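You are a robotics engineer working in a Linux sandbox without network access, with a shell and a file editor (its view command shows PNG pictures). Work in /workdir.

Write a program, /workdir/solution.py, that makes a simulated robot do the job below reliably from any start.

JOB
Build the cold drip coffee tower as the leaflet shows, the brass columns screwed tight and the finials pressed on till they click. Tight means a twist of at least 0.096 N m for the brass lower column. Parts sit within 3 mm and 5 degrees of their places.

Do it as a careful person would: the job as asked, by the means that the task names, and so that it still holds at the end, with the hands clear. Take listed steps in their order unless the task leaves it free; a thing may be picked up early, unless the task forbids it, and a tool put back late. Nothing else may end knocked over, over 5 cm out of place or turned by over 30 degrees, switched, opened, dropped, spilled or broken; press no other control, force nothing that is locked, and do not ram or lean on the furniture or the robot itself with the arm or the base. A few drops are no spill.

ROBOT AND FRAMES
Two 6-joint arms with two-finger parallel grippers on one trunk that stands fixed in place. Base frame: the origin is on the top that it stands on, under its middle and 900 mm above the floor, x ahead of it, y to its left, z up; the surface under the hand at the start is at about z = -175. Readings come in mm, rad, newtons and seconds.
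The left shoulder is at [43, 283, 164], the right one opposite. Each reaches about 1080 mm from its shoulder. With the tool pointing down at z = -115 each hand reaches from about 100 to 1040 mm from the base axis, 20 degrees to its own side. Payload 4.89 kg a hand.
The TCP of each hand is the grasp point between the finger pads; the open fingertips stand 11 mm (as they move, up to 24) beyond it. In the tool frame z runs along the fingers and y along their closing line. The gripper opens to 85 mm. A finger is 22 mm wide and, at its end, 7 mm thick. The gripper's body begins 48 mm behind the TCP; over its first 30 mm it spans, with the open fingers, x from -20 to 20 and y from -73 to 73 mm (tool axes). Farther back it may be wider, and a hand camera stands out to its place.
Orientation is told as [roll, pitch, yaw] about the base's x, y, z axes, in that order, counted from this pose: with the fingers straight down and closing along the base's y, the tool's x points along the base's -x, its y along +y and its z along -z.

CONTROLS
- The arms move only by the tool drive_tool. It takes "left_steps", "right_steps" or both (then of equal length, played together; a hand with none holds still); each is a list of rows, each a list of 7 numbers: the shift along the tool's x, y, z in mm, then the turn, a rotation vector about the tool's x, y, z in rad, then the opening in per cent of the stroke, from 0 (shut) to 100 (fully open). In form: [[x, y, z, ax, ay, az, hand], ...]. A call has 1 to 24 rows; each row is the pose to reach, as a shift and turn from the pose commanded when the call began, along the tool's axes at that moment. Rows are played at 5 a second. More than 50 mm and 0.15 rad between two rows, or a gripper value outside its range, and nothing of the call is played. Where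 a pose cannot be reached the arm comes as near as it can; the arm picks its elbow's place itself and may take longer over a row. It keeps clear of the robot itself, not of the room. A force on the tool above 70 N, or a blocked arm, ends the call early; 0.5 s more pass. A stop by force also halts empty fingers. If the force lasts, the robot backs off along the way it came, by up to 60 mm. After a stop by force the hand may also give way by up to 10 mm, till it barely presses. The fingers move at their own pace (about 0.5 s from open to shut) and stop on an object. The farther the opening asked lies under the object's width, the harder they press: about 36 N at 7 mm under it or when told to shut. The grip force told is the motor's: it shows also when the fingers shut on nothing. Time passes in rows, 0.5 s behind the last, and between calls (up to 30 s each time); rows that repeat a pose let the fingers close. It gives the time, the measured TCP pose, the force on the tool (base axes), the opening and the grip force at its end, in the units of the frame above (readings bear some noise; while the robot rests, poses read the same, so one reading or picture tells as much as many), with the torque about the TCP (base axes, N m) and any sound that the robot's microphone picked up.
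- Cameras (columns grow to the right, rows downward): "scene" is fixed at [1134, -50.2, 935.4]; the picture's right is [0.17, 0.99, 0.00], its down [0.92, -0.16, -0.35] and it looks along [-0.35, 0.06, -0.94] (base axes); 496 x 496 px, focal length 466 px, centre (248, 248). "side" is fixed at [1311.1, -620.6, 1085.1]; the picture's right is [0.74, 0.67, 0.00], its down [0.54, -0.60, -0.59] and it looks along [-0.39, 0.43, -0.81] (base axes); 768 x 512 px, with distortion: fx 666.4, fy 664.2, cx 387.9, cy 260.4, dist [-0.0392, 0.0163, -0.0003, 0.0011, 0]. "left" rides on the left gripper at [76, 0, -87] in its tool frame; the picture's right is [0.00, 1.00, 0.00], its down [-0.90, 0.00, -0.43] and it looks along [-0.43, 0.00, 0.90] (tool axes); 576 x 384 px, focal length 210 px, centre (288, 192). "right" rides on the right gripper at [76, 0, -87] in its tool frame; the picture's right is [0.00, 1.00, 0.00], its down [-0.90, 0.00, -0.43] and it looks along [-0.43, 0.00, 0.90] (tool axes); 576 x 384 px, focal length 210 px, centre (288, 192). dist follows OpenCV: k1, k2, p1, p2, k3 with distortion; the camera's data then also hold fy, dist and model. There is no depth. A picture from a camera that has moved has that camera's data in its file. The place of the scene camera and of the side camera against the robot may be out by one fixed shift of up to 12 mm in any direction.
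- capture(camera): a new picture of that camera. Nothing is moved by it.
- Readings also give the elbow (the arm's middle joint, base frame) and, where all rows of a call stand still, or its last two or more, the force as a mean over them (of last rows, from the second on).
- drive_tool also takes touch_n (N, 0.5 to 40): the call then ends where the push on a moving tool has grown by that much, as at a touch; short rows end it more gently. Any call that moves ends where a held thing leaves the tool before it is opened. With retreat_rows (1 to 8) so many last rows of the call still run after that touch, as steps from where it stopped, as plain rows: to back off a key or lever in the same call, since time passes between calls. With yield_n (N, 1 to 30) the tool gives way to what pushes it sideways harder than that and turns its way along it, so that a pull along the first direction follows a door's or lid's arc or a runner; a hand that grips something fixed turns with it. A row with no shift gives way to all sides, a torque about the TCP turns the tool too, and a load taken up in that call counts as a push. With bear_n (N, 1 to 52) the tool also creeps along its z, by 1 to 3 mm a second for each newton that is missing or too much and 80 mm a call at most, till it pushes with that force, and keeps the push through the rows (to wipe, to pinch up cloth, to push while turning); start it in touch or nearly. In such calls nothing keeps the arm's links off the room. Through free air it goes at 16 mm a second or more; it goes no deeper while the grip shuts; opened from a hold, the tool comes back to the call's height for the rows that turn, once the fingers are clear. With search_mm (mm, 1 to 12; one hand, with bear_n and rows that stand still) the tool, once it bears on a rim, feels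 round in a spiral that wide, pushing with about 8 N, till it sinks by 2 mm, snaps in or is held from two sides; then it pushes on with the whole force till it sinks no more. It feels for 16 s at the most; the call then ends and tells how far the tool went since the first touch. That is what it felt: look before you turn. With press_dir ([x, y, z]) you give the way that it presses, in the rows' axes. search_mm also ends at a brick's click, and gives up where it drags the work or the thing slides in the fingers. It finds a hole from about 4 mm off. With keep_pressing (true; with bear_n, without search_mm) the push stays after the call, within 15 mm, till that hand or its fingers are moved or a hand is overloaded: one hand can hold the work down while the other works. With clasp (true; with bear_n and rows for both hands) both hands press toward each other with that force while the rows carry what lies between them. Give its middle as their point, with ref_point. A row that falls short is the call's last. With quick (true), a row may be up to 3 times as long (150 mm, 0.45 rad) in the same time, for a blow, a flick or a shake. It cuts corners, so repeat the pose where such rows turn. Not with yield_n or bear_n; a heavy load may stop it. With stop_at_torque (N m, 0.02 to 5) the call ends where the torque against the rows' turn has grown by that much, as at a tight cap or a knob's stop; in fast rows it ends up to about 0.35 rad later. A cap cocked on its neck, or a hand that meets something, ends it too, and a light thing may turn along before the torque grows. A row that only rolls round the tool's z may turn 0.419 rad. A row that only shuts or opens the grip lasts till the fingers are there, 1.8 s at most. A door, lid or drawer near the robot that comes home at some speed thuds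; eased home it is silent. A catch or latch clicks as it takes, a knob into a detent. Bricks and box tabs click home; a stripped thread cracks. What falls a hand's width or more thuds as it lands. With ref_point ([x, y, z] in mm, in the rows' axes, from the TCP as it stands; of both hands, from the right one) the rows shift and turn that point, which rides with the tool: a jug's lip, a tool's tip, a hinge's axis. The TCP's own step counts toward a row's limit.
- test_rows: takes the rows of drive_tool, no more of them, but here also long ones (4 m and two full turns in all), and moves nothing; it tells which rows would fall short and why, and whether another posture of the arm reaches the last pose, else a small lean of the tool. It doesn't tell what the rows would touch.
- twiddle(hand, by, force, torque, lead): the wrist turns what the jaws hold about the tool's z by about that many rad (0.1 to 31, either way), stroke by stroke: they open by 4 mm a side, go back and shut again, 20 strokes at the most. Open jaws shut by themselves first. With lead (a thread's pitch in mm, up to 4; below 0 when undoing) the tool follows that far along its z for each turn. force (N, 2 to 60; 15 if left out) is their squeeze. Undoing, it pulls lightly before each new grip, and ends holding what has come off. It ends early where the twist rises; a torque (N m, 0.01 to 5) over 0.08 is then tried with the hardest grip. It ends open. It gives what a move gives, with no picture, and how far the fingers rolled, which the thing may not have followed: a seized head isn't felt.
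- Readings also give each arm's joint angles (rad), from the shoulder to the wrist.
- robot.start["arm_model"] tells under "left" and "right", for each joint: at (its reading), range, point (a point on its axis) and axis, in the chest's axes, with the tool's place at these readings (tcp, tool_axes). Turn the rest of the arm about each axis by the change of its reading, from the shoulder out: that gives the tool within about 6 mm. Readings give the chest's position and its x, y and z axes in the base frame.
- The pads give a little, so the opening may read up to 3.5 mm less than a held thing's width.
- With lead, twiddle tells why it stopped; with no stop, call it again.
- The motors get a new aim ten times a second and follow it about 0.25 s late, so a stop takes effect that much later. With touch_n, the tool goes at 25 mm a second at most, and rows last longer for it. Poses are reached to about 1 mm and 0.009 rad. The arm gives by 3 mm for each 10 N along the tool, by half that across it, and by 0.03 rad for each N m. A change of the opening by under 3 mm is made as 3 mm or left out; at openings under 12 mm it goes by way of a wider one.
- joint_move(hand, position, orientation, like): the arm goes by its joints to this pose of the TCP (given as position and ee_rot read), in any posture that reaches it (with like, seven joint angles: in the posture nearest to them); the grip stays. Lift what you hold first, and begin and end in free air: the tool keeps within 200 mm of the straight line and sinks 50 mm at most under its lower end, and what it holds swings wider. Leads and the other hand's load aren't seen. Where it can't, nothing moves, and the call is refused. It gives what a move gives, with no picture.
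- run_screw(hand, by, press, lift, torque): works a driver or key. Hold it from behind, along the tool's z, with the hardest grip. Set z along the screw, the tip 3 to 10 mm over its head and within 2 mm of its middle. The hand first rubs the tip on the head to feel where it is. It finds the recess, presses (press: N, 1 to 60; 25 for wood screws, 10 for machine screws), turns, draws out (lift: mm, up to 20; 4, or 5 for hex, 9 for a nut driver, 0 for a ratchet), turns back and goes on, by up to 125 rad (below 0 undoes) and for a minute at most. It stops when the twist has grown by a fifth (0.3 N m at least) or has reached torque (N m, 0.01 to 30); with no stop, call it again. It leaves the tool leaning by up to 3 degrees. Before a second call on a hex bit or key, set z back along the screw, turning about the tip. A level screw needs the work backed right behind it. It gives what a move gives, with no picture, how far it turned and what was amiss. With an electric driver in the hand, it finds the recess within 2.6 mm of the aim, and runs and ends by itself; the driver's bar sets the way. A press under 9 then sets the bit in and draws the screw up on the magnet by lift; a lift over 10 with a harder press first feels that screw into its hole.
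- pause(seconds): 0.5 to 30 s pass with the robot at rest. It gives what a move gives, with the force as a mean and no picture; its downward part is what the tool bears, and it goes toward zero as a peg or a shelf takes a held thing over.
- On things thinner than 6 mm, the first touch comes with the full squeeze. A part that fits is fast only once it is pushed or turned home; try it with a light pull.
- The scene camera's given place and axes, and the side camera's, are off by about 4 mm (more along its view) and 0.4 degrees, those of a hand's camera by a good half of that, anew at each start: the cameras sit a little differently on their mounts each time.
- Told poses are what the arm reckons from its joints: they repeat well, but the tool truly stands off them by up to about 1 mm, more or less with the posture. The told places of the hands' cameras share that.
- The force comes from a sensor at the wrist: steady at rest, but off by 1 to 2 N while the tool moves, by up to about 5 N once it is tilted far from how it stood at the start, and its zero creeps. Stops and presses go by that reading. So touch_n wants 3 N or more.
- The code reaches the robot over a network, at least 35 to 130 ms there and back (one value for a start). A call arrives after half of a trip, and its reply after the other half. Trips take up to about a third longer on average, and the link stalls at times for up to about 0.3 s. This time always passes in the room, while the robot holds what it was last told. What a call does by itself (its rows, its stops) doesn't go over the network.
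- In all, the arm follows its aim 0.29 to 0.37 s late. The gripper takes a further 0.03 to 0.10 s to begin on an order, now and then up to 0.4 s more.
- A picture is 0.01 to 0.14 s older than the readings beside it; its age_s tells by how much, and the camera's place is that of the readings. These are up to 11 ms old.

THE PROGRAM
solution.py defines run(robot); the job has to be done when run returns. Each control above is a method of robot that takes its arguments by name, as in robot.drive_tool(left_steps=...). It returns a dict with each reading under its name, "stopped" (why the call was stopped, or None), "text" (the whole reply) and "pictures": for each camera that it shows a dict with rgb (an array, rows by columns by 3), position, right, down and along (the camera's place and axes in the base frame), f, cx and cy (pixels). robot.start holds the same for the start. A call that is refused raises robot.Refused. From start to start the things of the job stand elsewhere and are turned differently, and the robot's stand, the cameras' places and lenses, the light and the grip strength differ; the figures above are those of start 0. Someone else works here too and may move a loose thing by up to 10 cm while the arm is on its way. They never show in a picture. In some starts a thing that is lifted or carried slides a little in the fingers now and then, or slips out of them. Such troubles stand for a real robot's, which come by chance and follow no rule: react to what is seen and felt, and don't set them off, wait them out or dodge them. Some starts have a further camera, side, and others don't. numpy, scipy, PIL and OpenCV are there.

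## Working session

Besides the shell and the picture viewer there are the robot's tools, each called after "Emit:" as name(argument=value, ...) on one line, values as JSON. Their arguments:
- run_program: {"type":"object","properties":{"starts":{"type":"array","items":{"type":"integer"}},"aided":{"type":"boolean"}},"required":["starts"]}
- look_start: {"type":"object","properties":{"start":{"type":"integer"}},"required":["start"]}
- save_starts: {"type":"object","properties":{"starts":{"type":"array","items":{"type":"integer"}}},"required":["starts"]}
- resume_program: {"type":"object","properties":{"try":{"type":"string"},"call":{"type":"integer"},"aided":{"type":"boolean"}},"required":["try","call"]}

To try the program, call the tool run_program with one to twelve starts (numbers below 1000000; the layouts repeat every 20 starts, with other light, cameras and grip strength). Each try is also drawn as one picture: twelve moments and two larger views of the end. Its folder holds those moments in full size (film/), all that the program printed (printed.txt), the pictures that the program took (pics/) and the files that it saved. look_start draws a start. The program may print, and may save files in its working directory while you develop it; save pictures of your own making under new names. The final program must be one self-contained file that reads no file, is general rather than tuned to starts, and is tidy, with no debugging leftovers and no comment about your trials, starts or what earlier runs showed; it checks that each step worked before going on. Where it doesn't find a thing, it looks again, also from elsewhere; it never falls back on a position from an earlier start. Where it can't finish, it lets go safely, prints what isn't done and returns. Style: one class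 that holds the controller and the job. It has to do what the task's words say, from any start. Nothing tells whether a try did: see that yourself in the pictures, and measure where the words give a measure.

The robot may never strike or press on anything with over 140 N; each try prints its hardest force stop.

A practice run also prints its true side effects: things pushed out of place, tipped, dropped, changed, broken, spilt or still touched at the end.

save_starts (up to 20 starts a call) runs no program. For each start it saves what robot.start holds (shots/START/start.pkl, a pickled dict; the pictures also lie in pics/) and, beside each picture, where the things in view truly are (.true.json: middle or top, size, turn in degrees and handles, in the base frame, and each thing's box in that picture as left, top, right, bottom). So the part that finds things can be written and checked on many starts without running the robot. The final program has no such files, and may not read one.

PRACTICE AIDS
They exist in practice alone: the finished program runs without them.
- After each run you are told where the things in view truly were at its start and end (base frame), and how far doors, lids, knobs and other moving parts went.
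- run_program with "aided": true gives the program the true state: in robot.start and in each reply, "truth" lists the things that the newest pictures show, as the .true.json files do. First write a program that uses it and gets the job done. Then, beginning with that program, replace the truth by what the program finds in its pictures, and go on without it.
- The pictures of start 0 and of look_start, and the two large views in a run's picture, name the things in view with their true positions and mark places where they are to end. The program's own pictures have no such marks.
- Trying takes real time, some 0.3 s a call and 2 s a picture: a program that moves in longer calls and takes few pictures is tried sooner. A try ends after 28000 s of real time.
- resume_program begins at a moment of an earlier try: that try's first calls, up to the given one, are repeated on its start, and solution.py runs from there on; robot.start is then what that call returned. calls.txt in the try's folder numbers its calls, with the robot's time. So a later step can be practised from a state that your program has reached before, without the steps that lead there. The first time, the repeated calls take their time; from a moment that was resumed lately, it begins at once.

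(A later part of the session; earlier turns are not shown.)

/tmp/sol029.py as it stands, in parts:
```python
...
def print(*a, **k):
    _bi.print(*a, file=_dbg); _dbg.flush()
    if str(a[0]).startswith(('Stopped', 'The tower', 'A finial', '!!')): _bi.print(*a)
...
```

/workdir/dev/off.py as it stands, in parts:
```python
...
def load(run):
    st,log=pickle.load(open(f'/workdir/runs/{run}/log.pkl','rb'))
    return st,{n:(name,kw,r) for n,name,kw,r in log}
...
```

Emit:
run_program(starts=[224,225,226,227,228,229,230,231,232,233,234,240])

```text
start 224: the program ran to its end; ended at 923 s after 396 calls; force stops 0; side effects: none; picture: runs/030_start224/film.png
truly, at the start (base frame, mm): coffee tower base middle [730.0, -69.0, -159.0], turned 106.0 degrees; small coffee carafe middle [622.0, 329.0, -138.0], turned 91.0 degrees; carafe funnel middle [752.0, -451.0, -161.0], turned 75.0 degrees; black upper column middle [675.0, -425.0, -122.0], turned 90.0 degrees; black upper column middle [675.0, -340.0, -122.0], turned 90.0 degrees; black upper column middle [675.0, -255.0, -122.0], turned 90.0 degrees; walnut tower shelf middle [639.0, 189.0, -155.0], turned 91.0 degrees; walnut tower shelf middle [783.0, 301.0, -155.0], turned 91.0 degrees; amber grounds cup middle [697.0, 330.0, -141.0], turned 91.0 degrees; white filter disc middle [820.0, -425.0, -155.0], turned 90.0 degrees; steel drip spreader middle [820.0, -340.0, -159.0], turned 90.0 degrees; blue water chamber middle [770.0, 161.0, -136.0], turned 91.0 degrees; red drip valve middle [843.0, 162.0, -149.0], turned 91.0 degrees; walnut chamber lid middle [820.0, -255.0, -158.0], turned 90.0 degrees; brass lower column middle [605.0, -425.0, -113.0], turned 90.0 degrees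; brass lower column middle [605.0, -340.0, -113.0], turned 90.0 degrees
truly, at the end (base frame, mm): coffee tower base middle [731.0, -70.0, -159.0], turned 107.0 degrees; small coffee carafe middle [731.0, -70.0, -122.0], turned 110.0 degrees; carafe funnel middle [730.0, -70.0, -88.0], turned 84.0 degrees; black upper column middle [745.0, -11.0, -3.0], turned 80.0 degrees; black upper column middle [775.0, -111.0, -3.0], turned 80.0 degrees; black upper column middle [674.0, -87.0, -3.0], turned 89.0 degrees; walnut tower shelf middle [717.0, -73.0, -56.0], turned 107.0 degrees; walnut tower shelf middle [717.0, -75.0, 32.0], turned 107.0 degrees; amber grounds cup middle [732.0, -69.0, -36.0], turned 91.0 degrees; white filter disc middle [731.0, -70.0, -32.0], turned 91.0 degrees; steel drip spreader middle [732.0, -69.0, -1.0], turned 89.0 degrees; blue water chamber middle [732.0, -69.0, 57.0], turned 91.0 degrees; red drip valve middle [733.0, -69.0, 62.0], turned 101.0 degrees; walnut chamber lid middle [731.0, -69.0, 99.0], turned 90.0 degrees; brass lower column middle [745.0, -11.0, -97.0], turned 97.0 degrees; brass lower column middle [774.0, -111.0, -97.0], turned 95.0 degrees
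The tower is built.

start 225: the program ran to its end; ended at 888 s after 385 calls; force stops 0; side effects: none; picture: runs/030_start225/film.png
truly, at the start (base frame, mm): coffee tower base middle [779.0, -84.0, -159.0], turned -79.0 degrees; small coffee carafe middle [616.0, 337.0, -138.0], turned 85.0 degrees; carafe funnel middle [754.0, -431.0, -161.0], turned 92.0 degrees; black upper column middle [679.0, -429.0, -122.0], turned 92.0 degrees; black upper column middle [676.0, -344.0, -122.0], turned 92.0 degrees; black upper column middle [674.0, -259.0, -122.0], turned 92.0 degrees; walnut tower shelf middle [618.0, 196.0, -155.0], turned 85.0 degrees; walnut tower shelf middle [772.0, 293.0, -155.0], turned 85.0 degrees; amber grounds cup middle [691.0, 330.0, -141.0], turned 85.0 degrees; white filter disc middle [824.0, -424.0, -155.0], turned 92.0 degrees; steel drip spreader middle [821.0, -339.0, -159.0], turned 92.0 degrees; blue water chamber middle [745.0, 155.0, -136.0], turned 85.0 degrees; red drip valve middle [818.0, 148.0, -149.0], turned 85.0 degrees; walnut chamber lid middle [818.0, -254.0, -158.0], turned 92.0 degrees; brass lower column middle [609.0, -431.0, -113.0], turned 92.0 degrees; brass lower column middle [606.0, -346.0, -113.0], turned 92.0 degrees
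truly, at the end (base frame, mm): coffee tower base middle [780.0, -84.0, -159.0], turned -79.0 degrees; small coffee carafe middle [779.0, -83.0, -122.0], turned 96.0 degrees; carafe funnel middle [780.0, -83.0, -88.0], turned 154.0 degrees; black upper column middle [761.0, -141.0, -3.0], turned 88.0 degrees; black upper column middle [741.0, -38.0, -3.0], turned 78.0 degrees; black upper column middle [839.0, -72.0, -3.0], turned 93.0 degrees; walnut tower shelf middle [770.0, -71.0, -56.0], turned 41.0 degrees; walnut tower shelf middle [770.0, -72.0, 32.0], turned 41.0 degrees; amber grounds cup middle [780.0, -84.0, -36.0], turned 86.0 degrees; white filter disc middle [780.0, -84.0, -32.0], turned 91.0 degrees; steel drip spreader middle [780.0, -84.0, -1.0], turned 92.0 degrees; blue water chamber middle [780.0, -83.0, 57.0], turned 86.0 degrees; red drip valve middle [780.0, -83.0, 62.0], turned 84.0 degrees; walnut chamber lid middle [781.0, -83.0, 99.0], turned 95.0 degrees; brass lower column middle [760.0, -140.0, -97.0], turned 96.0 degrees; brass lower column middle [740.0, -38.0, -97.0], turned 99.0 degrees
The tower is built.

start 226: the program ran to its end; ended at 921 s after 407 calls; force stops 0; side effects: none; picture: runs/030_start226/film.png
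truly, at the start (base frame, mm): coffee tower base middle [757.0, -57.0, -159.0], turned 127.0 degrees; small coffee carafe middle [617.0, 346.0, -138.0], turned 90.0 degrees; carafe funnel middle [728.0, -373.0, -161.0], turned 120.0 degrees; black upper column middle [675.0, -425.0, -122.0], turned 90.0 degrees; black upper column middle [675.0, -340.0, -122.0], turned 90.0 degrees; black upper column middle [675.0, -255.0, -122.0], turned 90.0 degrees; walnut tower shelf middle [632.0, 205.0, -155.0], turned 90.0 degrees; walnut tower shelf middle [777.0, 315.0, -155.0], turned 90.0 degrees; amber grounds cup middle [692.0, 345.0, -141.0], turned 90.0 degrees; white filter disc middle [820.0, -425.0, -155.0], turned 90.0 degrees; steel drip spreader middle [820.0, -340.0, -159.0], turned 90.0 degrees; blue water chamber middle [762.0, 175.0, -136.0], turned 90.0 degrees; red drip valve middle [835.0, 175.0, -149.0], turned 90.0 degrees; walnut chamber lid middle [820.0, -255.0, -158.0], turned 90.0 degrees; brass lower column middle [605.0, -425.0, -113.0], turned 90.0 degrees; brass lower column middle [605.0, -340.0, -113.0], turned 90.0 degrees
truly, at the end (base frame, mm): coffee tower base middle [757.0, -59.0, -159.0], turned 126.0 degrees; small coffee carafe middle [757.0, -59.0, -122.0], turned 65.0 degrees; carafe funnel middle [757.0, -58.0, -88.0], turned 90.0 degrees; black upper column middle [751.0, 1.0, -3.0], turned 95.0 degrees; black upper column middle [811.0, -83.0, -3.0], turned 91.0 degrees; black upper column middle [708.0, -94.0, -3.0], turned 89.0 degrees; walnut tower shelf middle [756.0, -43.0, -56.0], turned 6.0 degrees; walnut tower shelf middle [756.0, -44.0, 32.0], turned 6.0 degrees; amber grounds cup middle [758.0, -59.0, -36.0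], turned 90.0 degrees; white filter disc middle [757.0, -59.0, -32.0], turned 90.0 degrees; steel drip spreader middle [758.0, -59.0, -1.0], turned 95.0 degrees; blue water chamber middle [758.0, -59.0, 57.0], turned 90.0 degrees; red drip valve middle [759.0, -59.0, 62.0], turned 90.0 degrees; walnut chamber lid middle [758.0, -59.0, 99.0], turned 89.0 degrees; brass lower column middle [751.0, 1.0, -97.0], turned 118.0 degrees; brass lower column middle [812.0, -83.0, -97.0], turned 95.0 degrees
The tower is built.

start 227: the program ran to its end; ended at 1030 s after 445 calls; force stops 0; side effects: none; picture: runs/030_start227/film.png
truly, at the start (base frame, mm): coffee tower base middle [748.0, -54.0, -159.0], turned 54.0 degrees; small coffee carafe middle [632.0, 342.0, -138.0], turned 90.0 degrees; carafe funnel middle [743.0, -451.0, -161.0], turned 151.0 degrees; black upper column middle [675.0, -425.0, -122.0], turned 90.0 degrees; black upper column middle [675.0, -340.0, -122.0], turned 90.0 degrees; black upper column middle [675.0, -255.0, -122.0], turned 90.0 degrees; walnut tower shelf middle [647.0, 202.0, -155.0], turned 90.0 degrees; walnut tower shelf middle [792.0, 313.0, -155.0], turned 90.0 degrees; amber grounds cup middle [707.0, 343.0, -141.0], turned 90.0 degrees; white filter disc middle [820.0, -425.0, -155.0], turned 90.0 degrees; steel drip spreader middle [820.0, -340.0, -159.0], turned 90.0 degrees; blue water chamber middle [777.0, 173.0, -136.0], turned 90.0 degrees; red drip valve middle [850.0, 173.0, -149.0], turned 90.0 degrees; walnut chamber lid middle [820.0, -255.0, -158.0], turned 90.0 degrees; brass lower column middle [605.0, -425.0, -113.0], turned 90.0 degrees; brass lower column middle [605.0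, -340.0, -113.0], turned 90.0 degrees
truly, at the end (base frame, mm): coffee tower base middle [747.0, -54.0, -159.0], turned 54.0 degrees; small coffee carafe middle [746.0, -54.0, -122.0], turned 115.0 degrees; carafe funnel middle [745.0, -54.0, -88.0], turned 107.0 degrees; black upper column middle [801.0, -29.0, -3.0], turned 90.0 degrees; black upper column middle [741.0, -114.0, -3.0], turned 85.0 degrees; black upper column middle [698.0, -19.0, -3.0], turned 90.0 degrees; walnut tower shelf middle [746.0, -68.0, -56.0], turned 175.0 degrees; walnut tower shelf middle [746.0, -69.0, 32.0], turned 174.0 degrees; amber grounds cup middle [748.0, -54.0, -36.0], turned 91.0 degrees; white filter disc middle [747.0, -54.0, -32.0], turned 91.0 degrees; steel drip spreader middle [747.0, -54.0, -1.0], turned 90.0 degrees; blue water chamber middle [748.0, -53.0, 57.0], turned 90.0 degrees; red drip valve middle [748.0, -53.0, 62.0], turned 90.0 degrees; walnut chamber lid middle [748.0, -53.0, 99.0], turned 89.0 degrees; brass lower column middle [802.0, -29.0, -97.0], turned 97.0 degrees; brass lower column middle [741.0, -113.0, -97.0], turned 96.0 degrees
The tower is built.

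start 228: the program ran to its end; ended at 942 s after 410 calls; force stops 0; side effects: none; picture: runs/030_start228/film.png
truly, at the start (base frame, mm): coffee tower base middle [672.0, -100.0, -159.0], turned -54.0 degrees; small coffee carafe middle [621.0, 285.0, -138.0], turned 92.0 degrees; carafe funnel middle [754.0, -483.0, -161.0], turned 92.0 degrees; black upper column middle [679.0, -481.0, -122.0], turned 92.0 degrees; black upper column middle [676.0, -396.0, -122.0], turned 92.0 degrees; black upper column middle [672.0, -311.0, -122.0], turned 92.0 degrees; walnut tower shelf middle [641.0, 146.0, -155.0], turned 92.0 degrees; walnut tower shelf middle [781.0, 261.0, -155.0], turned 92.0 degrees; amber grounds cup middle [696.0, 288.0, -141.0], turned 92.0 degrees; white filter disc middle [824.0, -475.0, -155.0], turned 92.0 degrees; steel drip spreader middle [821.0, -390.0, -159.0], turned 92.0 degrees; blue water chamber middle [772.0, 121.0, -136.0], turned 92.0 degrees; red drip valve middle [845.0, 124.0, -149.0], turned 92.0 degrees; walnut chamber lid middle [817.0, -305.0, -158.0], turned 92.0 degrees; brass lower column middle [609.0, -484.0, -113.0], turned 92.0 degrees; brass lower column middle [606.0, -399.0, -113.0], turned 92.0 degrees
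truly, at the end (base frame, mm): coffee tower base middle [673.0, -101.0, -159.0], turned -54.0 degrees; small coffee carafe middle [672.0, -99.0, -122.0], turned 72.0 degrees; carafe funnel middle [672.0, -99.0, -88.0], turned 125.0 degrees; black upper column middle [679.0, -160.0, -3.0], turned 93.0 degrees; black upper column middle [618.0, -76.0, -3.0], turned 93.0 degrees; black upper column middle [721.0, -66.0, -3.0], turned 92.0 degrees; walnut tower shelf middle [659.0, -95.0, -56.0], turned 66.0 degrees; walnut tower shelf middle [659.0, -94.0, 32.0], turned 66.0 degrees; amber grounds cup middle [674.0, -100.0, -36.0], turned 90.0 degrees; white filter disc middle [675.0, -101.0, -32.0], turned 93.0 degrees; steel drip spreader middle [673.0, -101.0, -1.0], turned 93.0 degrees; blue water chamber middle [673.0, -100.0, 57.0], turned 91.0 degrees; red drip valve middle [674.0, -101.0, 62.0], turned 92.0 degrees; walnut chamber lid middle [674.0, -100.0, 99.0], turned 96.0 degrees; brass lower column middle [679.0, -160.0, -97.0], turned 96.0 degrees; brass lower column middle [618.0, -76.0, -97.0], turned 99.0 degrees
The tower is built.

start 229: the program ran to its end; ended at 874 s after 387 calls; force stops 0; side effects: none; picture: runs/030_start229/film.png
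truly, at the start (base frame, mm): coffee tower base middle [708.0, -86.0, -159.0], turned -97.0 degrees; small coffee carafe middle [636.0, 275.0, -138.0], turned 95.0 degrees; carafe funnel middle [745.0, -451.0, -161.0], turned 100.0 degrees; black upper column middle [675.0, -475.0, -122.0], turned 90.0 degrees; black upper column middle [675.0, -390.0, -122.0], turned 90.0 degrees; black upper column middle [675.0, -305.0, -122.0], turned 90.0 degrees; walnut tower shelf middle [663.0, 137.0, -155.0], turned 95.0 degrees; walnut tower shelf middle [798.0, 259.0, -155.0], turned 95.0 degrees; amber grounds cup middle [710.0, 282.0, -141.0], turned 95.0 degrees; white filter disc middle [820.0, -475.0, -155.0], turned 90.0 degrees; steel drip spreader middle [820.0, -390.0, -159.0], turned 90.0 degrees; blue water chamber middle [795.0, 119.0, -136.0], turned 95.0 degrees; red drip valve middle [868.0, 125.0, -149.0], turned 95.0 degrees; walnut chamber lid middle [820.0, -305.0, -158.0], turned 90.0 degrees; brass lower column middle [605.0, -475.0, -113.0], turned 90.0 degrees; brass lower column middle [605.0, -390.0, -113.0], turned 90.0 degrees
truly, at the end (base frame, mm): coffee tower base middle [708.0, -86.0, -159.0], turned -98.0 degrees; small coffee carafe middle [709.0, -84.0, -122.0], turned 84.0 degrees; carafe funnel middle [709.0, -85.0, -88.0], turned 101.0 degrees; black upper column middle [672.0, -133.0, -3.0], turned 105.0 degrees; black upper column middle [686.0, -30.0, -3.0], turned 110.0 degrees; black upper column middle [768.0, -94.0, -3.0], turned 91.0 degrees; walnut tower shelf middle [699.0, -97.0, -56.0], turned 143.0 degrees; walnut tower shelf middle [699.0, -98.0, 32.0], turned 143.0 degrees; amber grounds cup middle [708.0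, -85.0, -36.0], turned 94.0 degrees; white filter disc middle [708.0, -85.0, -32.0], turned 90.0 degrees; steel drip spreader middle [709.0, -85.0, -1.0], turned 90.0 degrees; blue water chamber middle [709.0, -85.0, 57.0], turned 95.0 degrees; red drip valve middle [710.0, -85.0, 62.0], turned 96.0 degrees; walnut chamber lid middle [709.0, -85.0, 99.0], turned 89.0 degrees; brass lower column middle [672.0, -133.0, -97.0], turned 96.0 degrees; brass lower column middle [686.0, -30.0, -97.0], turned 90.0 degrees
The tower is built.

start 230: the program ran to its end; ended at 889 s after 383 calls; force stops 0; side effects: none; picture: runs/030_start230/film.png
truly, at the start (base frame, mm): coffee tower base middle [713.0, -51.0, -159.0], turned 41.0 degrees; small coffee carafe middle [623.0, 324.0, -138.0], turned 93.0 degrees; carafe funnel middle [750.0, -430.0, -161.0], turned 90.0 degrees; black upper column middle [675.0, -425.0, -122.0], turned 90.0 degrees; black upper column middle [675.0, -340.0, -122.0], turned 90.0 degrees; black upper column middle [675.0, -255.0, -122.0], turned 90.0 degrees; walnut tower shelf middle [645.0, 185.0, -155.0], turned 93.0 degrees; walnut tower shelf middle [784.0, 302.0, -155.0], turned 93.0 degrees; amber grounds cup middle [698.0, 328.0, -141.0], turned 93.0 degrees; white filter disc middle [820.0, -425.0, -155.0], turned 90.0 degrees; steel drip spreader middle [820.0, -340.0, -159.0], turned 90.0 degrees; blue water chamber middle [776.0, 161.0, -136.0], turned 93.0 degrees; red drip valve middle [849.0, 164.0, -149.0], turned 93.0 degrees; walnut chamber lid middle [820.0, -255.0, -158.0], turned 90.0 degrees; brass lower column middle [605.0, -425.0, -113.0], turned 90.0 degrees; brass lower column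 middle [605.0, -340.0, -113.0], turned 90.0 degrees
truly, at the end (base frame, mm): coffee tower base middle [713.0, -51.0, -159.0], turned 40.0 degrees; small coffee carafe middle [711.0, -50.0, -122.0], turned 102.0 degrees; carafe funnel middle [712.0, -50.0, -88.0], turned 86.0 degrees; black upper column middle [772.0, -41.0, -3.0], turned 90.0 degrees; black upper column middle [692.0, -108.0, -3.0], turned 62.0 degrees; black upper column middle [674.0, -6.0, -3.0], turned 75.0 degrees; walnut tower shelf middle [708.0, -66.0, -56.0], turned 160.0 degrees; walnut tower shelf middle [708.0, -66.0, 32.0], turned 160.0 degrees; amber grounds cup middle [713.0, -51.0, -36.0], turned 92.0 degrees; white filter disc middle [713.0, -52.0, -32.0], turned 95.0 degrees; steel drip spreader middle [714.0, -52.0, -1.0], turned 90.0 degrees; blue water chamber middle [713.0, -52.0, 57.0], turned 91.0 degrees; red drip valve middle [714.0, -51.0, 62.0], turned 93.0 degrees; walnut chamber lid middle [714.0, -52.0, 99.0], turned 90.0 degrees; brass lower column middle [772.0, -41.0, -97.0], turned 94.0 degrees; brass lower column middle [692.0, -108.0, -97.0], turned 94.0 degrees
The tower is built.

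start 231: the program ran to its end; ended at 872 s after 385 calls; force stops 0; side effects: none; picture: runs/030_start231/film.png
truly, at the start (base frame, mm): coffee tower base middle [775.0, -89.0, -159.0], turned 112.0 degrees; small coffee carafe middle [618.0, 281.0, -138.0], turned 86.0 degrees; carafe funnel middle [725.0, -457.0, -161.0], turned 95.0 degrees; black upper column middle [675.0, -475.0, -122.0], turned 90.0 degrees; black upper column middle [675.0, -390.0, -122.0], turned 90.0 degrees; black upper column middle [675.0, -305.0, -122.0], turned 90.0 degrees; walnut tower shelf middle [623.0, 140.0, -155.0], turned 86.0 degrees; walnut tower shelf middle [775.0, 241.0, -155.0], turned 86.0 degrees; amber grounds cup middle [692.0, 276.0, -141.0], turned 86.0 degrees; white filter disc middle [820.0, -475.0, -155.0], turned 90.0 degrees; steel drip spreader middle [820.0, -390.0, -159.0], turned 90.0 degrees; blue water chamber middle [751.0, 102.0, -136.0], turned 86.0 degrees; red drip valve middle [824.0, 97.0, -149.0], turned 86.0 degrees; walnut chamber lid middle [820.0, -305.0, -158.0], turned 90.0 degrees; brass lower column middle [605.0, -475.0, -113.0], turned 90.0 degrees; brass lower column middle [605.0, -390.0, -113.0], turned 90.0 degrees
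truly, at the end (base frame, mm): coffee tower base middle [775.0, -90.0, -159.0], turned 112.0 degrees; small coffee carafe middle [774.0, -89.0, -122.0], turned 112.0 degrees; carafe funnel middle [775.0, -90.0, -88.0], turned 72.0 degrees; black upper column middle [782.0, -30.0, -3.0], turned 85.0 degrees; black upper column middle [822.0, -127.0, -3.0], turned 90.0 degrees; black upper column middle [719.0, -112.0, -3.0], turned 90.0 degrees; walnut tower shelf middle [760.0, -95.0, -56.0], turned 112.0 degrees; walnut tower shelf middle [761.0, -95.0, 32.0], turned 112.0 degrees; amber grounds cup middle [775.0, -89.0, -36.0], turned 87.0 degrees; white filter disc middle [775.0, -89.0, -32.0], turned 90.0 degrees; steel drip spreader middle [775.0, -90.0, -1.0], turned 90.0 degrees; blue water chamber middle [775.0, -89.0, 57.0], turned 88.0 degrees; red drip valve middle [776.0, -89.0, 62.0], turned 85.0 degrees; walnut chamber lid middle [776.0, -89.0, 99.0], turned 90.0 degrees; brass lower column middle [783.0, -30.0, -97.0], turned 97.0 degrees; brass lower column middle [822.0, -126.0, -97.0], turned 97.0 degrees
The tower is built.

start 232: the program ran to its end; ended at 935 s after 393 calls; force stops 0; side effects: none; picture: runs/030_start232/film.png
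truly, at the start (base frame, mm): coffee tower base middle [713.0, -73.0, -159.0], turned -157.0 degrees; small coffee carafe middle [627.0, 335.0, -138.0], turned 80.0 degrees; carafe funnel middle [744.0, -378.0, -161.0], turned 11.0 degrees; black upper column middle [675.0, -425.0, -122.0], turned 90.0 degrees; black upper column middle [675.0, -340.0, -122.0], turned 90.0 degrees; black upper column middle [675.0, -255.0, -122.0], turned 90.0 degrees; walnut tower shelf middle [617.0, 195.0, -155.0], turned 80.0 degrees; walnut tower shelf middle [779.0, 277.0, -155.0], turned 80.0 degrees; amber grounds cup middle [701.0, 322.0, -141.0], turned 80.0 degrees; white filter disc middle [820.0, -425.0, -155.0], turned 90.0 degrees; steel drip spreader middle [820.0, -340.0, -159.0], turned 90.0 degrees; blue water chamber middle [739.0, 142.0, -136.0], turned 80.0 degrees; red drip valve middle [811.0, 129.0, -149.0], turned 80.0 degrees; walnut chamber lid middle [820.0, -255.0, -158.0], turned 90.0 degrees; brass lower column middle [605.0, -425.0, -113.0], turned 90.0 degrees; brass lower column middle [605.0, -340.0, -113.0], turned 90.0 degrees
truly, at the end (base frame, mm): coffee tower base middle [713.0, -74.0, -159.0], turned -157.0 degrees; small coffee carafe middle [713.0, -73.0, -122.0], turned 75.0 degrees; carafe funnel middle [714.0, -74.0, -88.0], turned 7.0 degrees; black upper column middle [654.0, -67.0, -3.0], turned 90.0 degrees; black upper column middle [750.0, -25.0, -3.0], turned 105.0 degrees; black upper column middle [737.0, -129.0, -3.0], turned 111.0 degrees; walnut tower shelf middle [699.0, -71.0, -56.0], turned 83.0 degrees; walnut tower shelf middle [699.0, -72.0, 32.0], turned 83.0 degrees; amber grounds cup middle [713.0, -74.0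, -36.0], turned 80.0 degrees; white filter disc middle [714.0, -74.0, -32.0], turned 90.0 degrees; steel drip spreader middle [713.0, -74.0, -1.0], turned 90.0 degrees; blue water chamber middle [714.0, -73.0, 57.0], turned 80.0 degrees; red drip valve middle [714.0, -73.0, 62.0], turned 79.0 degrees; walnut chamber lid middle [714.0, -73.0, 99.0], turned 90.0 degrees; brass lower column middle [654.0, -66.0, -97.0], turned 95.0 degrees; brass lower column middle [749.0, -26.0, -97.0], turned 96.0 degrees
The tower is built.

start 233: the program ran to its end; ended at 1079 s after 480 calls; force stops 0; side effects: none; picture: runs/030_start233/film.png
truly, at the start (base frame, mm): coffee tower base middle [768.0, -15.0, -159.0], turned -166.0 degrees; small coffee carafe middle [636.0, 390.0, -138.0], turned 85.0 degrees; carafe funnel middle [750.0, -380.0, -161.0], turned 90.0 degrees; black upper column middle [675.0, -375.0, -122.0], turned 90.0 degrees; black upper column middle [675.0, -290.0, -122.0], turned 90.0 degrees; black upper column middle [675.0, -205.0, -122.0], turned 90.0 degrees; walnut tower shelf middle [639.0, 249.0, -155.0], turned 85.0 degrees; walnut tower shelf middle [792.0, 346.0, -155.0], turned 85.0 degrees; amber grounds cup middle [710.0, 384.0, -141.0], turned 85.0 degrees; white filter disc middle [820.0, -375.0, -155.0], turned 90.0 degrees; steel drip spreader middle [820.0, -290.0, -159.0], turned 90.0 degrees; blue water chamber middle [766.0, 208.0, -136.0], turned 85.0 degrees; red drip valve middle [839.0, 202.0, -149.0], turned 85.0 degrees; walnut chamber lid middle [820.0, -205.0, -158.0], turned 90.0 degrees; brass lower column middle [605.0, -375.0, -113.0], turned 90.0 degrees; brass lower column middle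 [605.0, -290.0, -113.0], turned 90.0 degrees
truly, at the end (base frame, mm): coffee tower base middle [769.0, -15.0, -159.0], turned -166.0 degrees; small coffee carafe middle [768.0, -16.0, -122.0], turned 72.0 degrees; carafe funnel middle [769.0, -16.0, -88.0], turned -165.0 degrees; black upper column middle [711.0, 1.0, -3.0], turned 90.0 degrees; black upper column middle [812.0, 26.0, -3.0], turned 95.0 degrees; black upper column middle [784.0, -73.0, -3.0], turned 99.0 degrees; walnut tower shelf middle [754.0, -11.0, -56.0], turned 74.0 degrees; walnut tower shelf middle [755.0, -11.0, 32.0], turned 74.0 degrees; amber grounds cup middle [769.0, -16.0, -36.0], turned 86.0 degrees; white filter disc middle [769.0, -16.0, -32.0], turned 89.0 degrees; steel drip spreader middle [769.0, -16.0, -1.0], turned 89.0 degrees; blue water chamber middle [770.0, -16.0, 57.0], turned 87.0 degrees; red drip valve middle [770.0, -16.0, 62.0], turned 78.0 degrees; walnut chamber lid middle [771.0, -16.0, 99.0], turned 90.0 degrees; brass lower column middle [711.0, 2.0, -97.0], turned 96.0 degrees; brass lower column middle [812.0, 27.0, -97.0], turned 95.0 degrees
The tower is built.

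start 234: the program ran to its end; ended at 955 s after 398 calls; force stops 0; side effects: none; picture: runs/030_start234/film.png
truly, at the start (base frame, mm): coffee tower base middle [665.0, 1.0, -159.0], turned 44.0 degrees; small coffee carafe middle [645.0, 391.0, -138.0], turned 86.0 degrees; carafe funnel middle [743.0, -308.0, -161.0], turned -84.0 degrees; black upper column middle [675.0, -375.0, -122.0], turned 90.0 degrees; black upper column middle [675.0, -290.0, -122.0], turned 90.0 degrees; black upper column middle [675.0, -205.0, -122.0], turned 90.0 degrees; walnut tower shelf middle [649.0, 250.0, -155.0], turned 86.0 degrees; walnut tower shelf middle [802.0, 349.0, -155.0], turned 86.0 degrees; amber grounds cup middle [719.0, 386.0, -141.0], turned 86.0 degrees; white filter disc middle [820.0, -375.0, -155.0], turned 90.0 degrees; steel drip spreader middle [820.0, -290.0, -159.0], turned 90.0 degrees; blue water chamber middle [776.0, 211.0, -136.0], turned 86.0 degrees; red drip valve middle [849.0, 205.0, -149.0], turned 86.0 degrees; walnut chamber lid middle [820.0, -205.0, -158.0], turned 90.0 degrees; brass lower column middle [605.0, -375.0, -113.0], turned 90.0 degrees; brass lower column middle [605.0, -290.0, -113.0], turned 90.0 degrees
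truly, at the end (base frame, mm): coffee tower base middle [664.0, 1.0, -159.0], turned 45.0 degrees; small coffee carafe middle [663.0, 1.0, -122.0], turned 96.0 degrees; carafe funnel middle [664.0, 1.0, -88.0], turned -23.0 degrees; black upper column middle [722.0, 16.0, -3.0], turned 90.0 degrees; black upper column middle [648.0, -57.0, -3.0], turned 80.0 degrees; black upper column middle [622.0, 44.0, -3.0], turned 80.0 degrees; walnut tower shelf middle [653.0, 13.0, -56.0], turned 45.0 degrees; walnut tower shelf middle [653.0, 12.0, 32.0], turned 45.0 degrees; amber grounds cup middle [665.0, 1.0, -36.0], turned 86.0 degrees; white filter disc middle [665.0, 1.0, -32.0], turned 90.0 degrees; steel drip spreader middle [664.0, 2.0, -1.0], turned 90.0 degrees; blue water chamber middle [664.0, 2.0, 57.0], turned 86.0 degrees; red drip valve middle [664.0, 2.0, 62.0], turned 85.0 degrees; walnut chamber lid middle [664.0, 2.0, 99.0], turned 90.0 degrees; brass lower column middle [722.0, 16.0, -97.0], turned 95.0 degrees; brass lower column middle [648.0, -57.0, -97.0], turned 96.0 degrees
The tower is built.

start 240: the program ran to its end; ended at 977 s after 407 calls; force stops 0; side effects: none; picture: runs/030_start240/film.png
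truly, at the start (base frame, mm): coffee tower base middle [669.0, -48.0, -159.0], turned -40.0 degrees; small coffee carafe middle [641.0, 337.0, -138.0], turned 87.0 degrees; carafe funnel middle [732.0, -371.0, -161.0], turned -78.0 degrees; black upper column middle [675.0, -425.0, -122.0], turned 90.0 degrees; black upper column middle [675.0, -340.0, -122.0], turned 90.0 degrees; black upper column middle [675.0, -255.0, -122.0], turned 90.0 degrees; walnut tower shelf middle [647.0, 197.0, -155.0], turned 87.0 degrees; walnut tower shelf middle [798.0, 298.0, -155.0], turned 87.0 degrees; amber grounds cup middle [716.0, 333.0, -141.0], turned 87.0 degrees; white filter disc middle [820.0, -425.0, -155.0], turned 90.0 degrees; steel drip spreader middle [820.0, -340.0, -159.0], turned 90.0 degrees; blue water chamber middle [775.0, 159.0, -136.0], turned 87.0 degrees; red drip valve middle [848.0, 155.0, -149.0], turned 87.0 degrees; walnut chamber lid middle [820.0, -255.0, -158.0], turned 90.0 degrees; brass lower column middle [605.0, -425.0, -113.0], turned 90.0 degrees; brass lower column middle [605.0, -340.0, -113.0], turned 90.0 degrees
truly, at the end (base frame, mm): coffee tower base middle [670.0, -48.0, -159.0], turned -40.0 degrees; small coffee carafe middle [670.0, -48.0, -122.0], turned 78.0 degrees; carafe funnel middle [670.0, -49.0, -88.0], turned -95.0 degrees; black upper column middle [690.0, -105.0, -3.0], turned 105.0 degrees; black upper column middle [611.0, -37.0, -3.0], turned 89.0 degrees; black upper column middle [709.0, -3.0, -3.0], turned 105.0 degrees; walnut tower shelf middle [656.0, -45.0, -56.0], turned 79.0 degrees; walnut tower shelf middle [655.0, -45.0, 32.0], turned 80.0 degrees; amber grounds cup middle [670.0, -48.0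, -36.0], turned 87.0 degrees; white filter disc middle [670.0, -49.0, -32.0], turned 90.0 degrees; steel drip spreader middle [670.0, -48.0, -1.0], turned 90.0 degrees; blue water chamber middle [671.0, -48.0, 57.0], turned 87.0 degrees; red drip valve middle [672.0, -48.0, 62.0], turned 85.0 degrees; walnut chamber lid middle [671.0, -49.0, 99.0], turned 89.0 degrees; brass lower column middle [690.0, -105.0, -97.0], turned 95.0 degrees; brass lower column middle [611.0, -37.0, -97.0], turned 94.0 degrees
The tower is built.
```

```bash
cd /workdir; head -c 900 runs/030_start233/calls.txt; echo; ls runs/030_start233 runs/030_start233/pics | head -20; for s in 224 225 226 227 228 229 230 231 232 233 234 240; do d=runs/030_start$s; echo "$s click:$(grep -c 'click\|snap' $d/calls.txt) thud:$(grep -c thud $d/calls.txt) twiddle:$(grep -c twiddle $d/calls.txt) torque:$(grep -c 'torque asked' $d/calls.txt) lost:$(grep -c 'left the\|leaves\|slip' $d/calls.txt) pics:$(ls $d/pics | grep -c png)"; done
python3 - <<'EOF'
import glob,cv2,numpy as np
ims=[]
for s in (224,225,226,227,228,229,230,231,232,233,234,240):
    f=sorted(glob.glob(f'/workdir/runs/030_start{s}/pics/*.png'))[-1]
    im=cv2.imread(f)[110:300,193:383]; im=cv2.resize(im,None,fx=1.7,fy=1.7,interpolation=cv2.INTER_CUBIC)
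    cv2.putText(im,str(s),(4,18),0,0.6,(255,255,255),2); ims.append(im)
cv2.imwrite('/workdir/v/fin030.png',np.vstack([np.hstack(ims[k:k+4]) for k in (0,4,8)]))
EOF
```

```text
1 2.5 s drive_tool
2 5.1 s drive_tool
3 5.2 s capture
4 18.8 s drive_tool
5 18.9 s capture
6 24.6 s drive_tool
7 24.7 s capture
8 28.2 s drive_tool
9 28.3 s capture
10 31.1 s drive_tool
11 31.3 s capture
12 34.8 s drive_tool
13 34.9 s capture
14 40.4 s drive_tool
15 40.5 s capture
16 46.8 s drive_tool
17 50.6 s drive_tool
18 50.8 s capture
19 55.9 s drive_tool
20 56.0 s capture
21 59.5 s drive_tool
22 59.7 s capture
23 62.6 s drive_tool
24 62.7 s capture
25 66.2 s drive_tool
26 66.3 s capture
27 71.5 s drive_tool
28 71.7 s capture
29 80.7 s drive_tool
30 84.0 s drive_tool
31 84.1 s capture
32 85.1 s drive_tool
33 89.3 s drive_tool
34 90.4 s drive_tool
35 90.6 s capture
36 91.8 s drive_tool
37 95.6 s drive_tool
38 95.7 s capture
39 96.9 s drive_tool
40 99.1 s drive_tool
41 101.0 s drive_tool
42 102.4 s drive_tool
43 104.7 s drive_tool
44 104.8 s capture
45 106.0 s drive_tool
46 108.2 s dr
runs/030_start233:
calls.txt
film
film.png
pics
printed.txt
solution.py

runs/030_start233/pics:
000_left.json
000_left.png
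000_right.json
000_right.png
000_scene.json
000_scene.png
000_side.json
000_side.png
004_scene.json
004_scene.png
007_right.json
224 click:0 thud:0 twiddle:6 torque:0 lost:0 pics:93
225 click:0 thud:0 twiddle:6 torque:0 lost:0 pics:93
226 click:0 thud:0 twiddle:6 torque:0 lost:0 pics:99
227 click:0 thud:0 twiddle:6 torque:0 lost:0 pics:109
228 click:0 thud:0 twiddle:6 torque:0 lost:0 pics:104
229 click:0 thud:0 twiddle:6 torque:0 lost:0 pics:94
230 click:0 thud:0 twiddle:6 torque:0 lost:0 pics:93
231 click:0 thud:0 twiddle:6 torque:0 lost:0 pics:93
232 click:0 thud:0 twiddle:6 torque:0 lost:0 pics:93
233 click:0 thud:0 twiddle:6 torque:0 lost:0 pics:108
234 click:0 thud:0 twiddle:6 torque:0 lost:0 pics:100
240 click:0 thud:0 twiddle:6 torque:0 lost:0 pics:101
```

View /workdir/v/fin030.png

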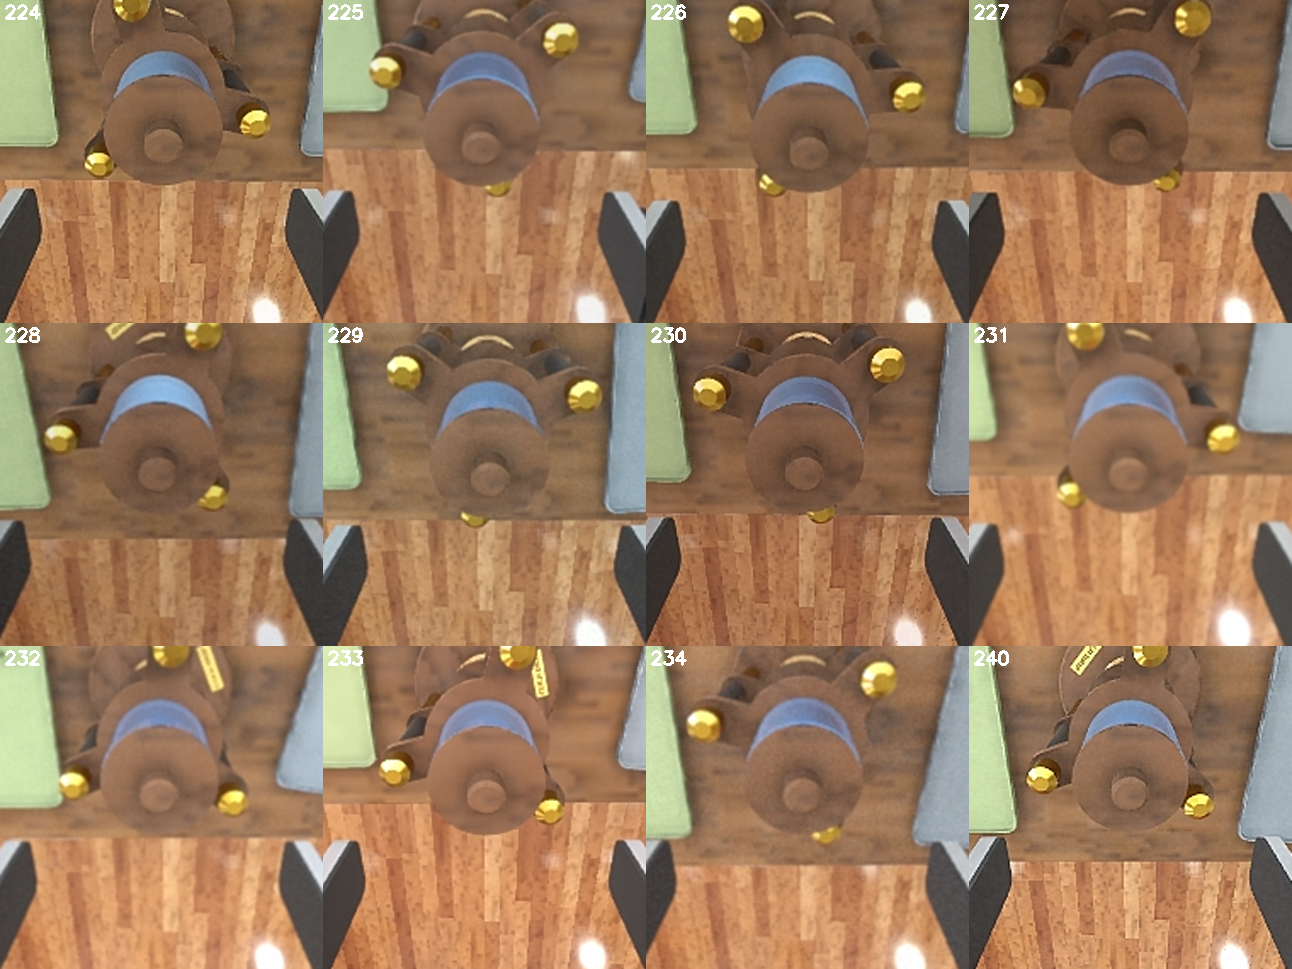

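```bash
cd /workdir; python3 - <<'EOF'
import glob,json,numpy as np
for s in (224,226,227,228,229,233,234,240):
    P=[]
    for f in sorted(glob.glob(f'/workdir/runs/030_start{s}/pics/*.json')):
        n,cam=f.split('/')[-1][:-5].split('_')
        if int(n)<25 or cam not in('left','right'): continue
        j=json.load(open(f)); P.append((int(n),cam[0],np.round(j['position']).astype(int)))
    out=[]
    for k,(n,c,p) in enumerate(P):
        if abs(p[2]-165)<4 and n>40: 
            out.append('['+' '.join(f'{m}{cc}({q[0]},{q[1]},{q[2]})' for m,cc,q in P[max(k-2,0):k+2])+']')
    print(s,len(P),*out,sep='\n   ')
EOF
```

```text
224
   81
   [195r(743,-425,1) 199r(744,-426,-38) 202r(655,-70,167) 210r(656,-70,139)]
226
   87
   [208r(743,-424,0) 212r(744,-426,-38) 215r(681,-60,168) 223r(681,-58,139)]
227
   97
   [194r(744,-426,0) 198r(743,-426,-39) 201r(670,-54,167) 209r(671,-54,140)]
   [297r(703,-191,-12) 301r(703,-192,-52) 307r(697,-250,166) 309r(688,-238,-9)]
   [320r(718,-254,13) 324r(719,-256,-28) 336r(387,-222,166) 338r(439,-243,-10)]
228
   92
   [190l(598,-100,136) 193r(751,-476,2) 195r(777,-475,167) 198r(752,-458,8)]
   [209r(678,-458,54) 213r(677,-458,-38) 216r(598,-100,168) 223r(600,-101,139)]
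229
   82
   [185r(743,-475,1) 190r(745,-476,-39) 193r(634,-84,164) 200r(634,-85,138)]
233
   96
   [189r(744,-376,-1) 194r(744,-375,-39) 197r(696,-16,167) 204r(693,-16,139)]
   [444l(694,-16,274) 456l(695,-14,274) 474l(511,-30,165) 477l(561,-30,23)]
234
   88
   [182r(744,-374,-2) 187r(744,-376,-38) 190r(589,3,165) 197r(587,2,139)]
   [367r(645,17,203) 370l(702,212,30) 372l(725,212,165) 375l(827,295,60)]
240
   89
   [189r(745,-426,1) 194r(745,-425,-38) 197r(594,-48,166) 204r(594,-48,138)]
   [411l(596,-47,238) 415r(743,-255,-7) 417r(770,-256,166) 419r(754,-257,-2)]
```

```bash
cd /workdir; python3 - <<'EOF'
import glob,json,numpy as np,cv2
def seq(s,a,b):
    out=[]
    for f in sorted(glob.glob(f'/workdir/runs/030_start{s}/pics/*.json')):
        n,cam=f.split('/')[-1][:-5].split('_')
        if a<=int(n)<=b and cam in('left','right'):
            q=np.round(json.load(open(f))['position']).astype(int); out.append(f'{int(n)}{cam[0]}({q[0]},{q[1]},{q[2]})')
    print(s,' '.join(out))
seq(226,28,180); seq(227,295,400); seq(233,330,480); seq(229,28,185)
EOF
```

```text
226 29l(690,-60,26) 32l(636,-59,16) 34l(743,-82,12) 37l(658,309,166) 41r(530,-255,85) 46r(528,-255,3) 50r(633,-94,71) 63r(677,-161,108) 65r(530,-340,84) 70r(529,-340,4) 73r(734,-81,150) 86r(776,-151,106) 88r(527,-424,83) 92r(529,-425,3) 99r(750,0,100) 101r(709,136,100) 103r(624,1,99) 105r(711,-136,98) 107r(744,-27,120) 109r(676,0,103) 114r(675,1,21) 122r(721,-69,108) 125l(541,346,29) 129l(542,345,-5) 132l(689,-28,141) 140l(688,-28,105) 143r(652,-380,47) 148r(652,-381,-50) 151r(688,-28,97) 158r(689,-26,104) 162l(568,193,-12) 166l(567,192,-48) 169l(736,18,112)
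227 297r(703,-191,-12) 301r(703,-192,-52) 307r(697,-250,166) 309r(688,-238,-9) 311r(623,-8,172) 313r(592,-238,-10) 316r(658,-344,-10) 318r(748,-238,-10) 320r(718,-254,13) 324r(719,-256,-28) 336r(387,-222,166) 338r(439,-243,-10) 340r(409,-138,-10) 342r(342,-243,-9) 344r(411,-348,-9) 346r(499,-242,-9) 349r(366,-244,-16) 353r(365,-243,-58) 356r(624,-21,203) 374r(622,-20,204) 376r(668,-336,-12) 380r(666,-335,-52) 384r(666,-113,203)
233 345r(735,26,203) 347r(564,-352,-13) 351r(563,-350,-54) 354r(633,2,202) 372r(635,1,202) 375l(693,207,29) 379l(691,208,-16) 382l(691,-17,230) 390l(693,-16,232) 392l(764,203,11) 396l(764,202,-30) 399l(693,-15,274) 410l(695,-16,274) 422l(695,-16,274) 433l(696,-16,274) 444l(694,-16,274) 456l(695,-14,274) 474l(511,-30,165) 477l(561,-30,23) 479l(525,90,23)
229 30l(697,-61,10) 32l(642,-83,25) 35l(587,-84,15) 37l(696,-105,10) 40l(658,309,166) 44r(529,-305,82) 49r(530,-306,2) 53r(692,-93,69) 66r(694,-104,107) 68r(530,-389,82) 73r(530,-390,2) 76r(610,-29,147) 89r(647,-96,105) 91r(531,-474,84) 95r(530,-475,2) 99r(594,-133,148) 111r(597,-145,106) 114l(560,274,28) 118l(560,275,-6) 121l(635,-73,141) 129l(633,-72,104) 132r(671,-435,47) 137r(671,-437,-51) 140r(634,-73,96) 147r(635,-72,103) 151l(597,145,-14) 155l(596,144,-48) 158l(648,-138,113) 165l(648,-140,105) 167l(634,281,18) 172l(634,281,-26) 175l(634,-84,135) 182l(633,-86,135) 185r(743,-475,1)
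```

```bash
cd /workdir; python3 - <<'EOF'
import glob,cv2,numpy as np
def pic(s,n,box=(90,330,168,408),sc=1.3):
    f=glob.glob(f'/workdir/runs/030_start{s}/pics/{n:03d}_*.png')[0]
    im=cv2.imread(f)[box[0]:box[1],box[2]:box[3]]; im=cv2.resize(im,(312,312),interpolation=cv2.INTER_CUBIC)
    cv2.putText(im,f'{s}/{n}',(4,18),0,0.6,(255,255,255),2); return im
rows=[[pic(226,92),pic(226,99),pic(226,109),pic(226,122)],
      [pic(227,301),pic(227,309),pic(227,324),pic(227,338)],
      [pic(233,396,(150,350,188,388)),pic(233,399,(150,350,188,388)),pic(233,456,(150,350,188,388)),pic(233,477)],
      [pic(228,193),pic(234,370),pic(240,415),pic(240,417)]]
cv2.imwrite('/workdir/v/a.png',np.vstack([np.hstack(r) for r in rows]))
EOF
sed -n '392,412p' runs/030_start233/calls.txt | tr '\n' ';'; ls runs/030_start233/pics | tail -24 | grep png | tr '\n' ' '; sed -n '92,99p;114,122p' runs/030_start226/calls.txt | tr '\n' ';'; echo;  sed -n '301,307p;324,336p' runs/030_start227/calls.txt | tr '\n' ';'
```

```text
392 915.2 s drive_tool;393 916.1 s drive_tool;394 918.1 s drive_tool;395 919.5 s drive_tool;396 919.6 s capture;397 920.8 s drive_tool;398 924.4 s drive_tool;399 928.0 s drive_tool;400 929.1 s drive_tool;401 930.4 s drive_tool;402 931.5 s drive_tool;403 932.9 s drive_tool;404 933.8 s drive_tool;405 935.8 s drive_tool;406 937.1 s drive_tool;407 937.2 s capture;408 938.4 s drive_tool;409 942.0 s drive_tool;410 945.6 s drive_tool;411 946.7 s drive_tool;412 947.9 s drive_tool;479_left.png 481_left.png 483_left.png 485_left.png 487_left.png 491_left.png 494_left.png 501_left.png 505_right.png 509_right.png 512_right.png 519_right.png 92 337.9 s drive_tool;93 337.9 s capture;94 399.5 s twiddle;95 420.3 s twiddle;96 421.2 s drive_tool;97 423.4 s drive_tool;98 424.5 s drive_tool;99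 424.6 s capture;114 454.7 s drive_tool;115 455.8 s drive_tool;116 455.9 s capture;117 460.3 s drive_tool;118 463.2 s drive_tool;119 463.3 s capture;120 464.4 s drive_tool;121 469.1 s drive_tool;122 470.9 s drive_tool;
301 796.7 s drive_tool;302 796.8 s capture;303 802.1 s drive_tool;304 802.2 s capture;305 805.8 s drive_tool;306 805.9 s capture;307 809.5 s drive_tool;324 848.1 s drive_tool;325 849.0 s drive_tool;326 850.1 s drive_tool;327 851.5 s drive_tool;328 852.8 s drive_tool;329 853.9 s drive_tool;330 855.9 s drive_tool;331 857.1 s drive_tool;332 858.2 s drive_tool;333 859.3 s drive_tool;334 860.5 s drive_tool;335 861.6 s drive_tool;336 863.1 s drive_tool;
```

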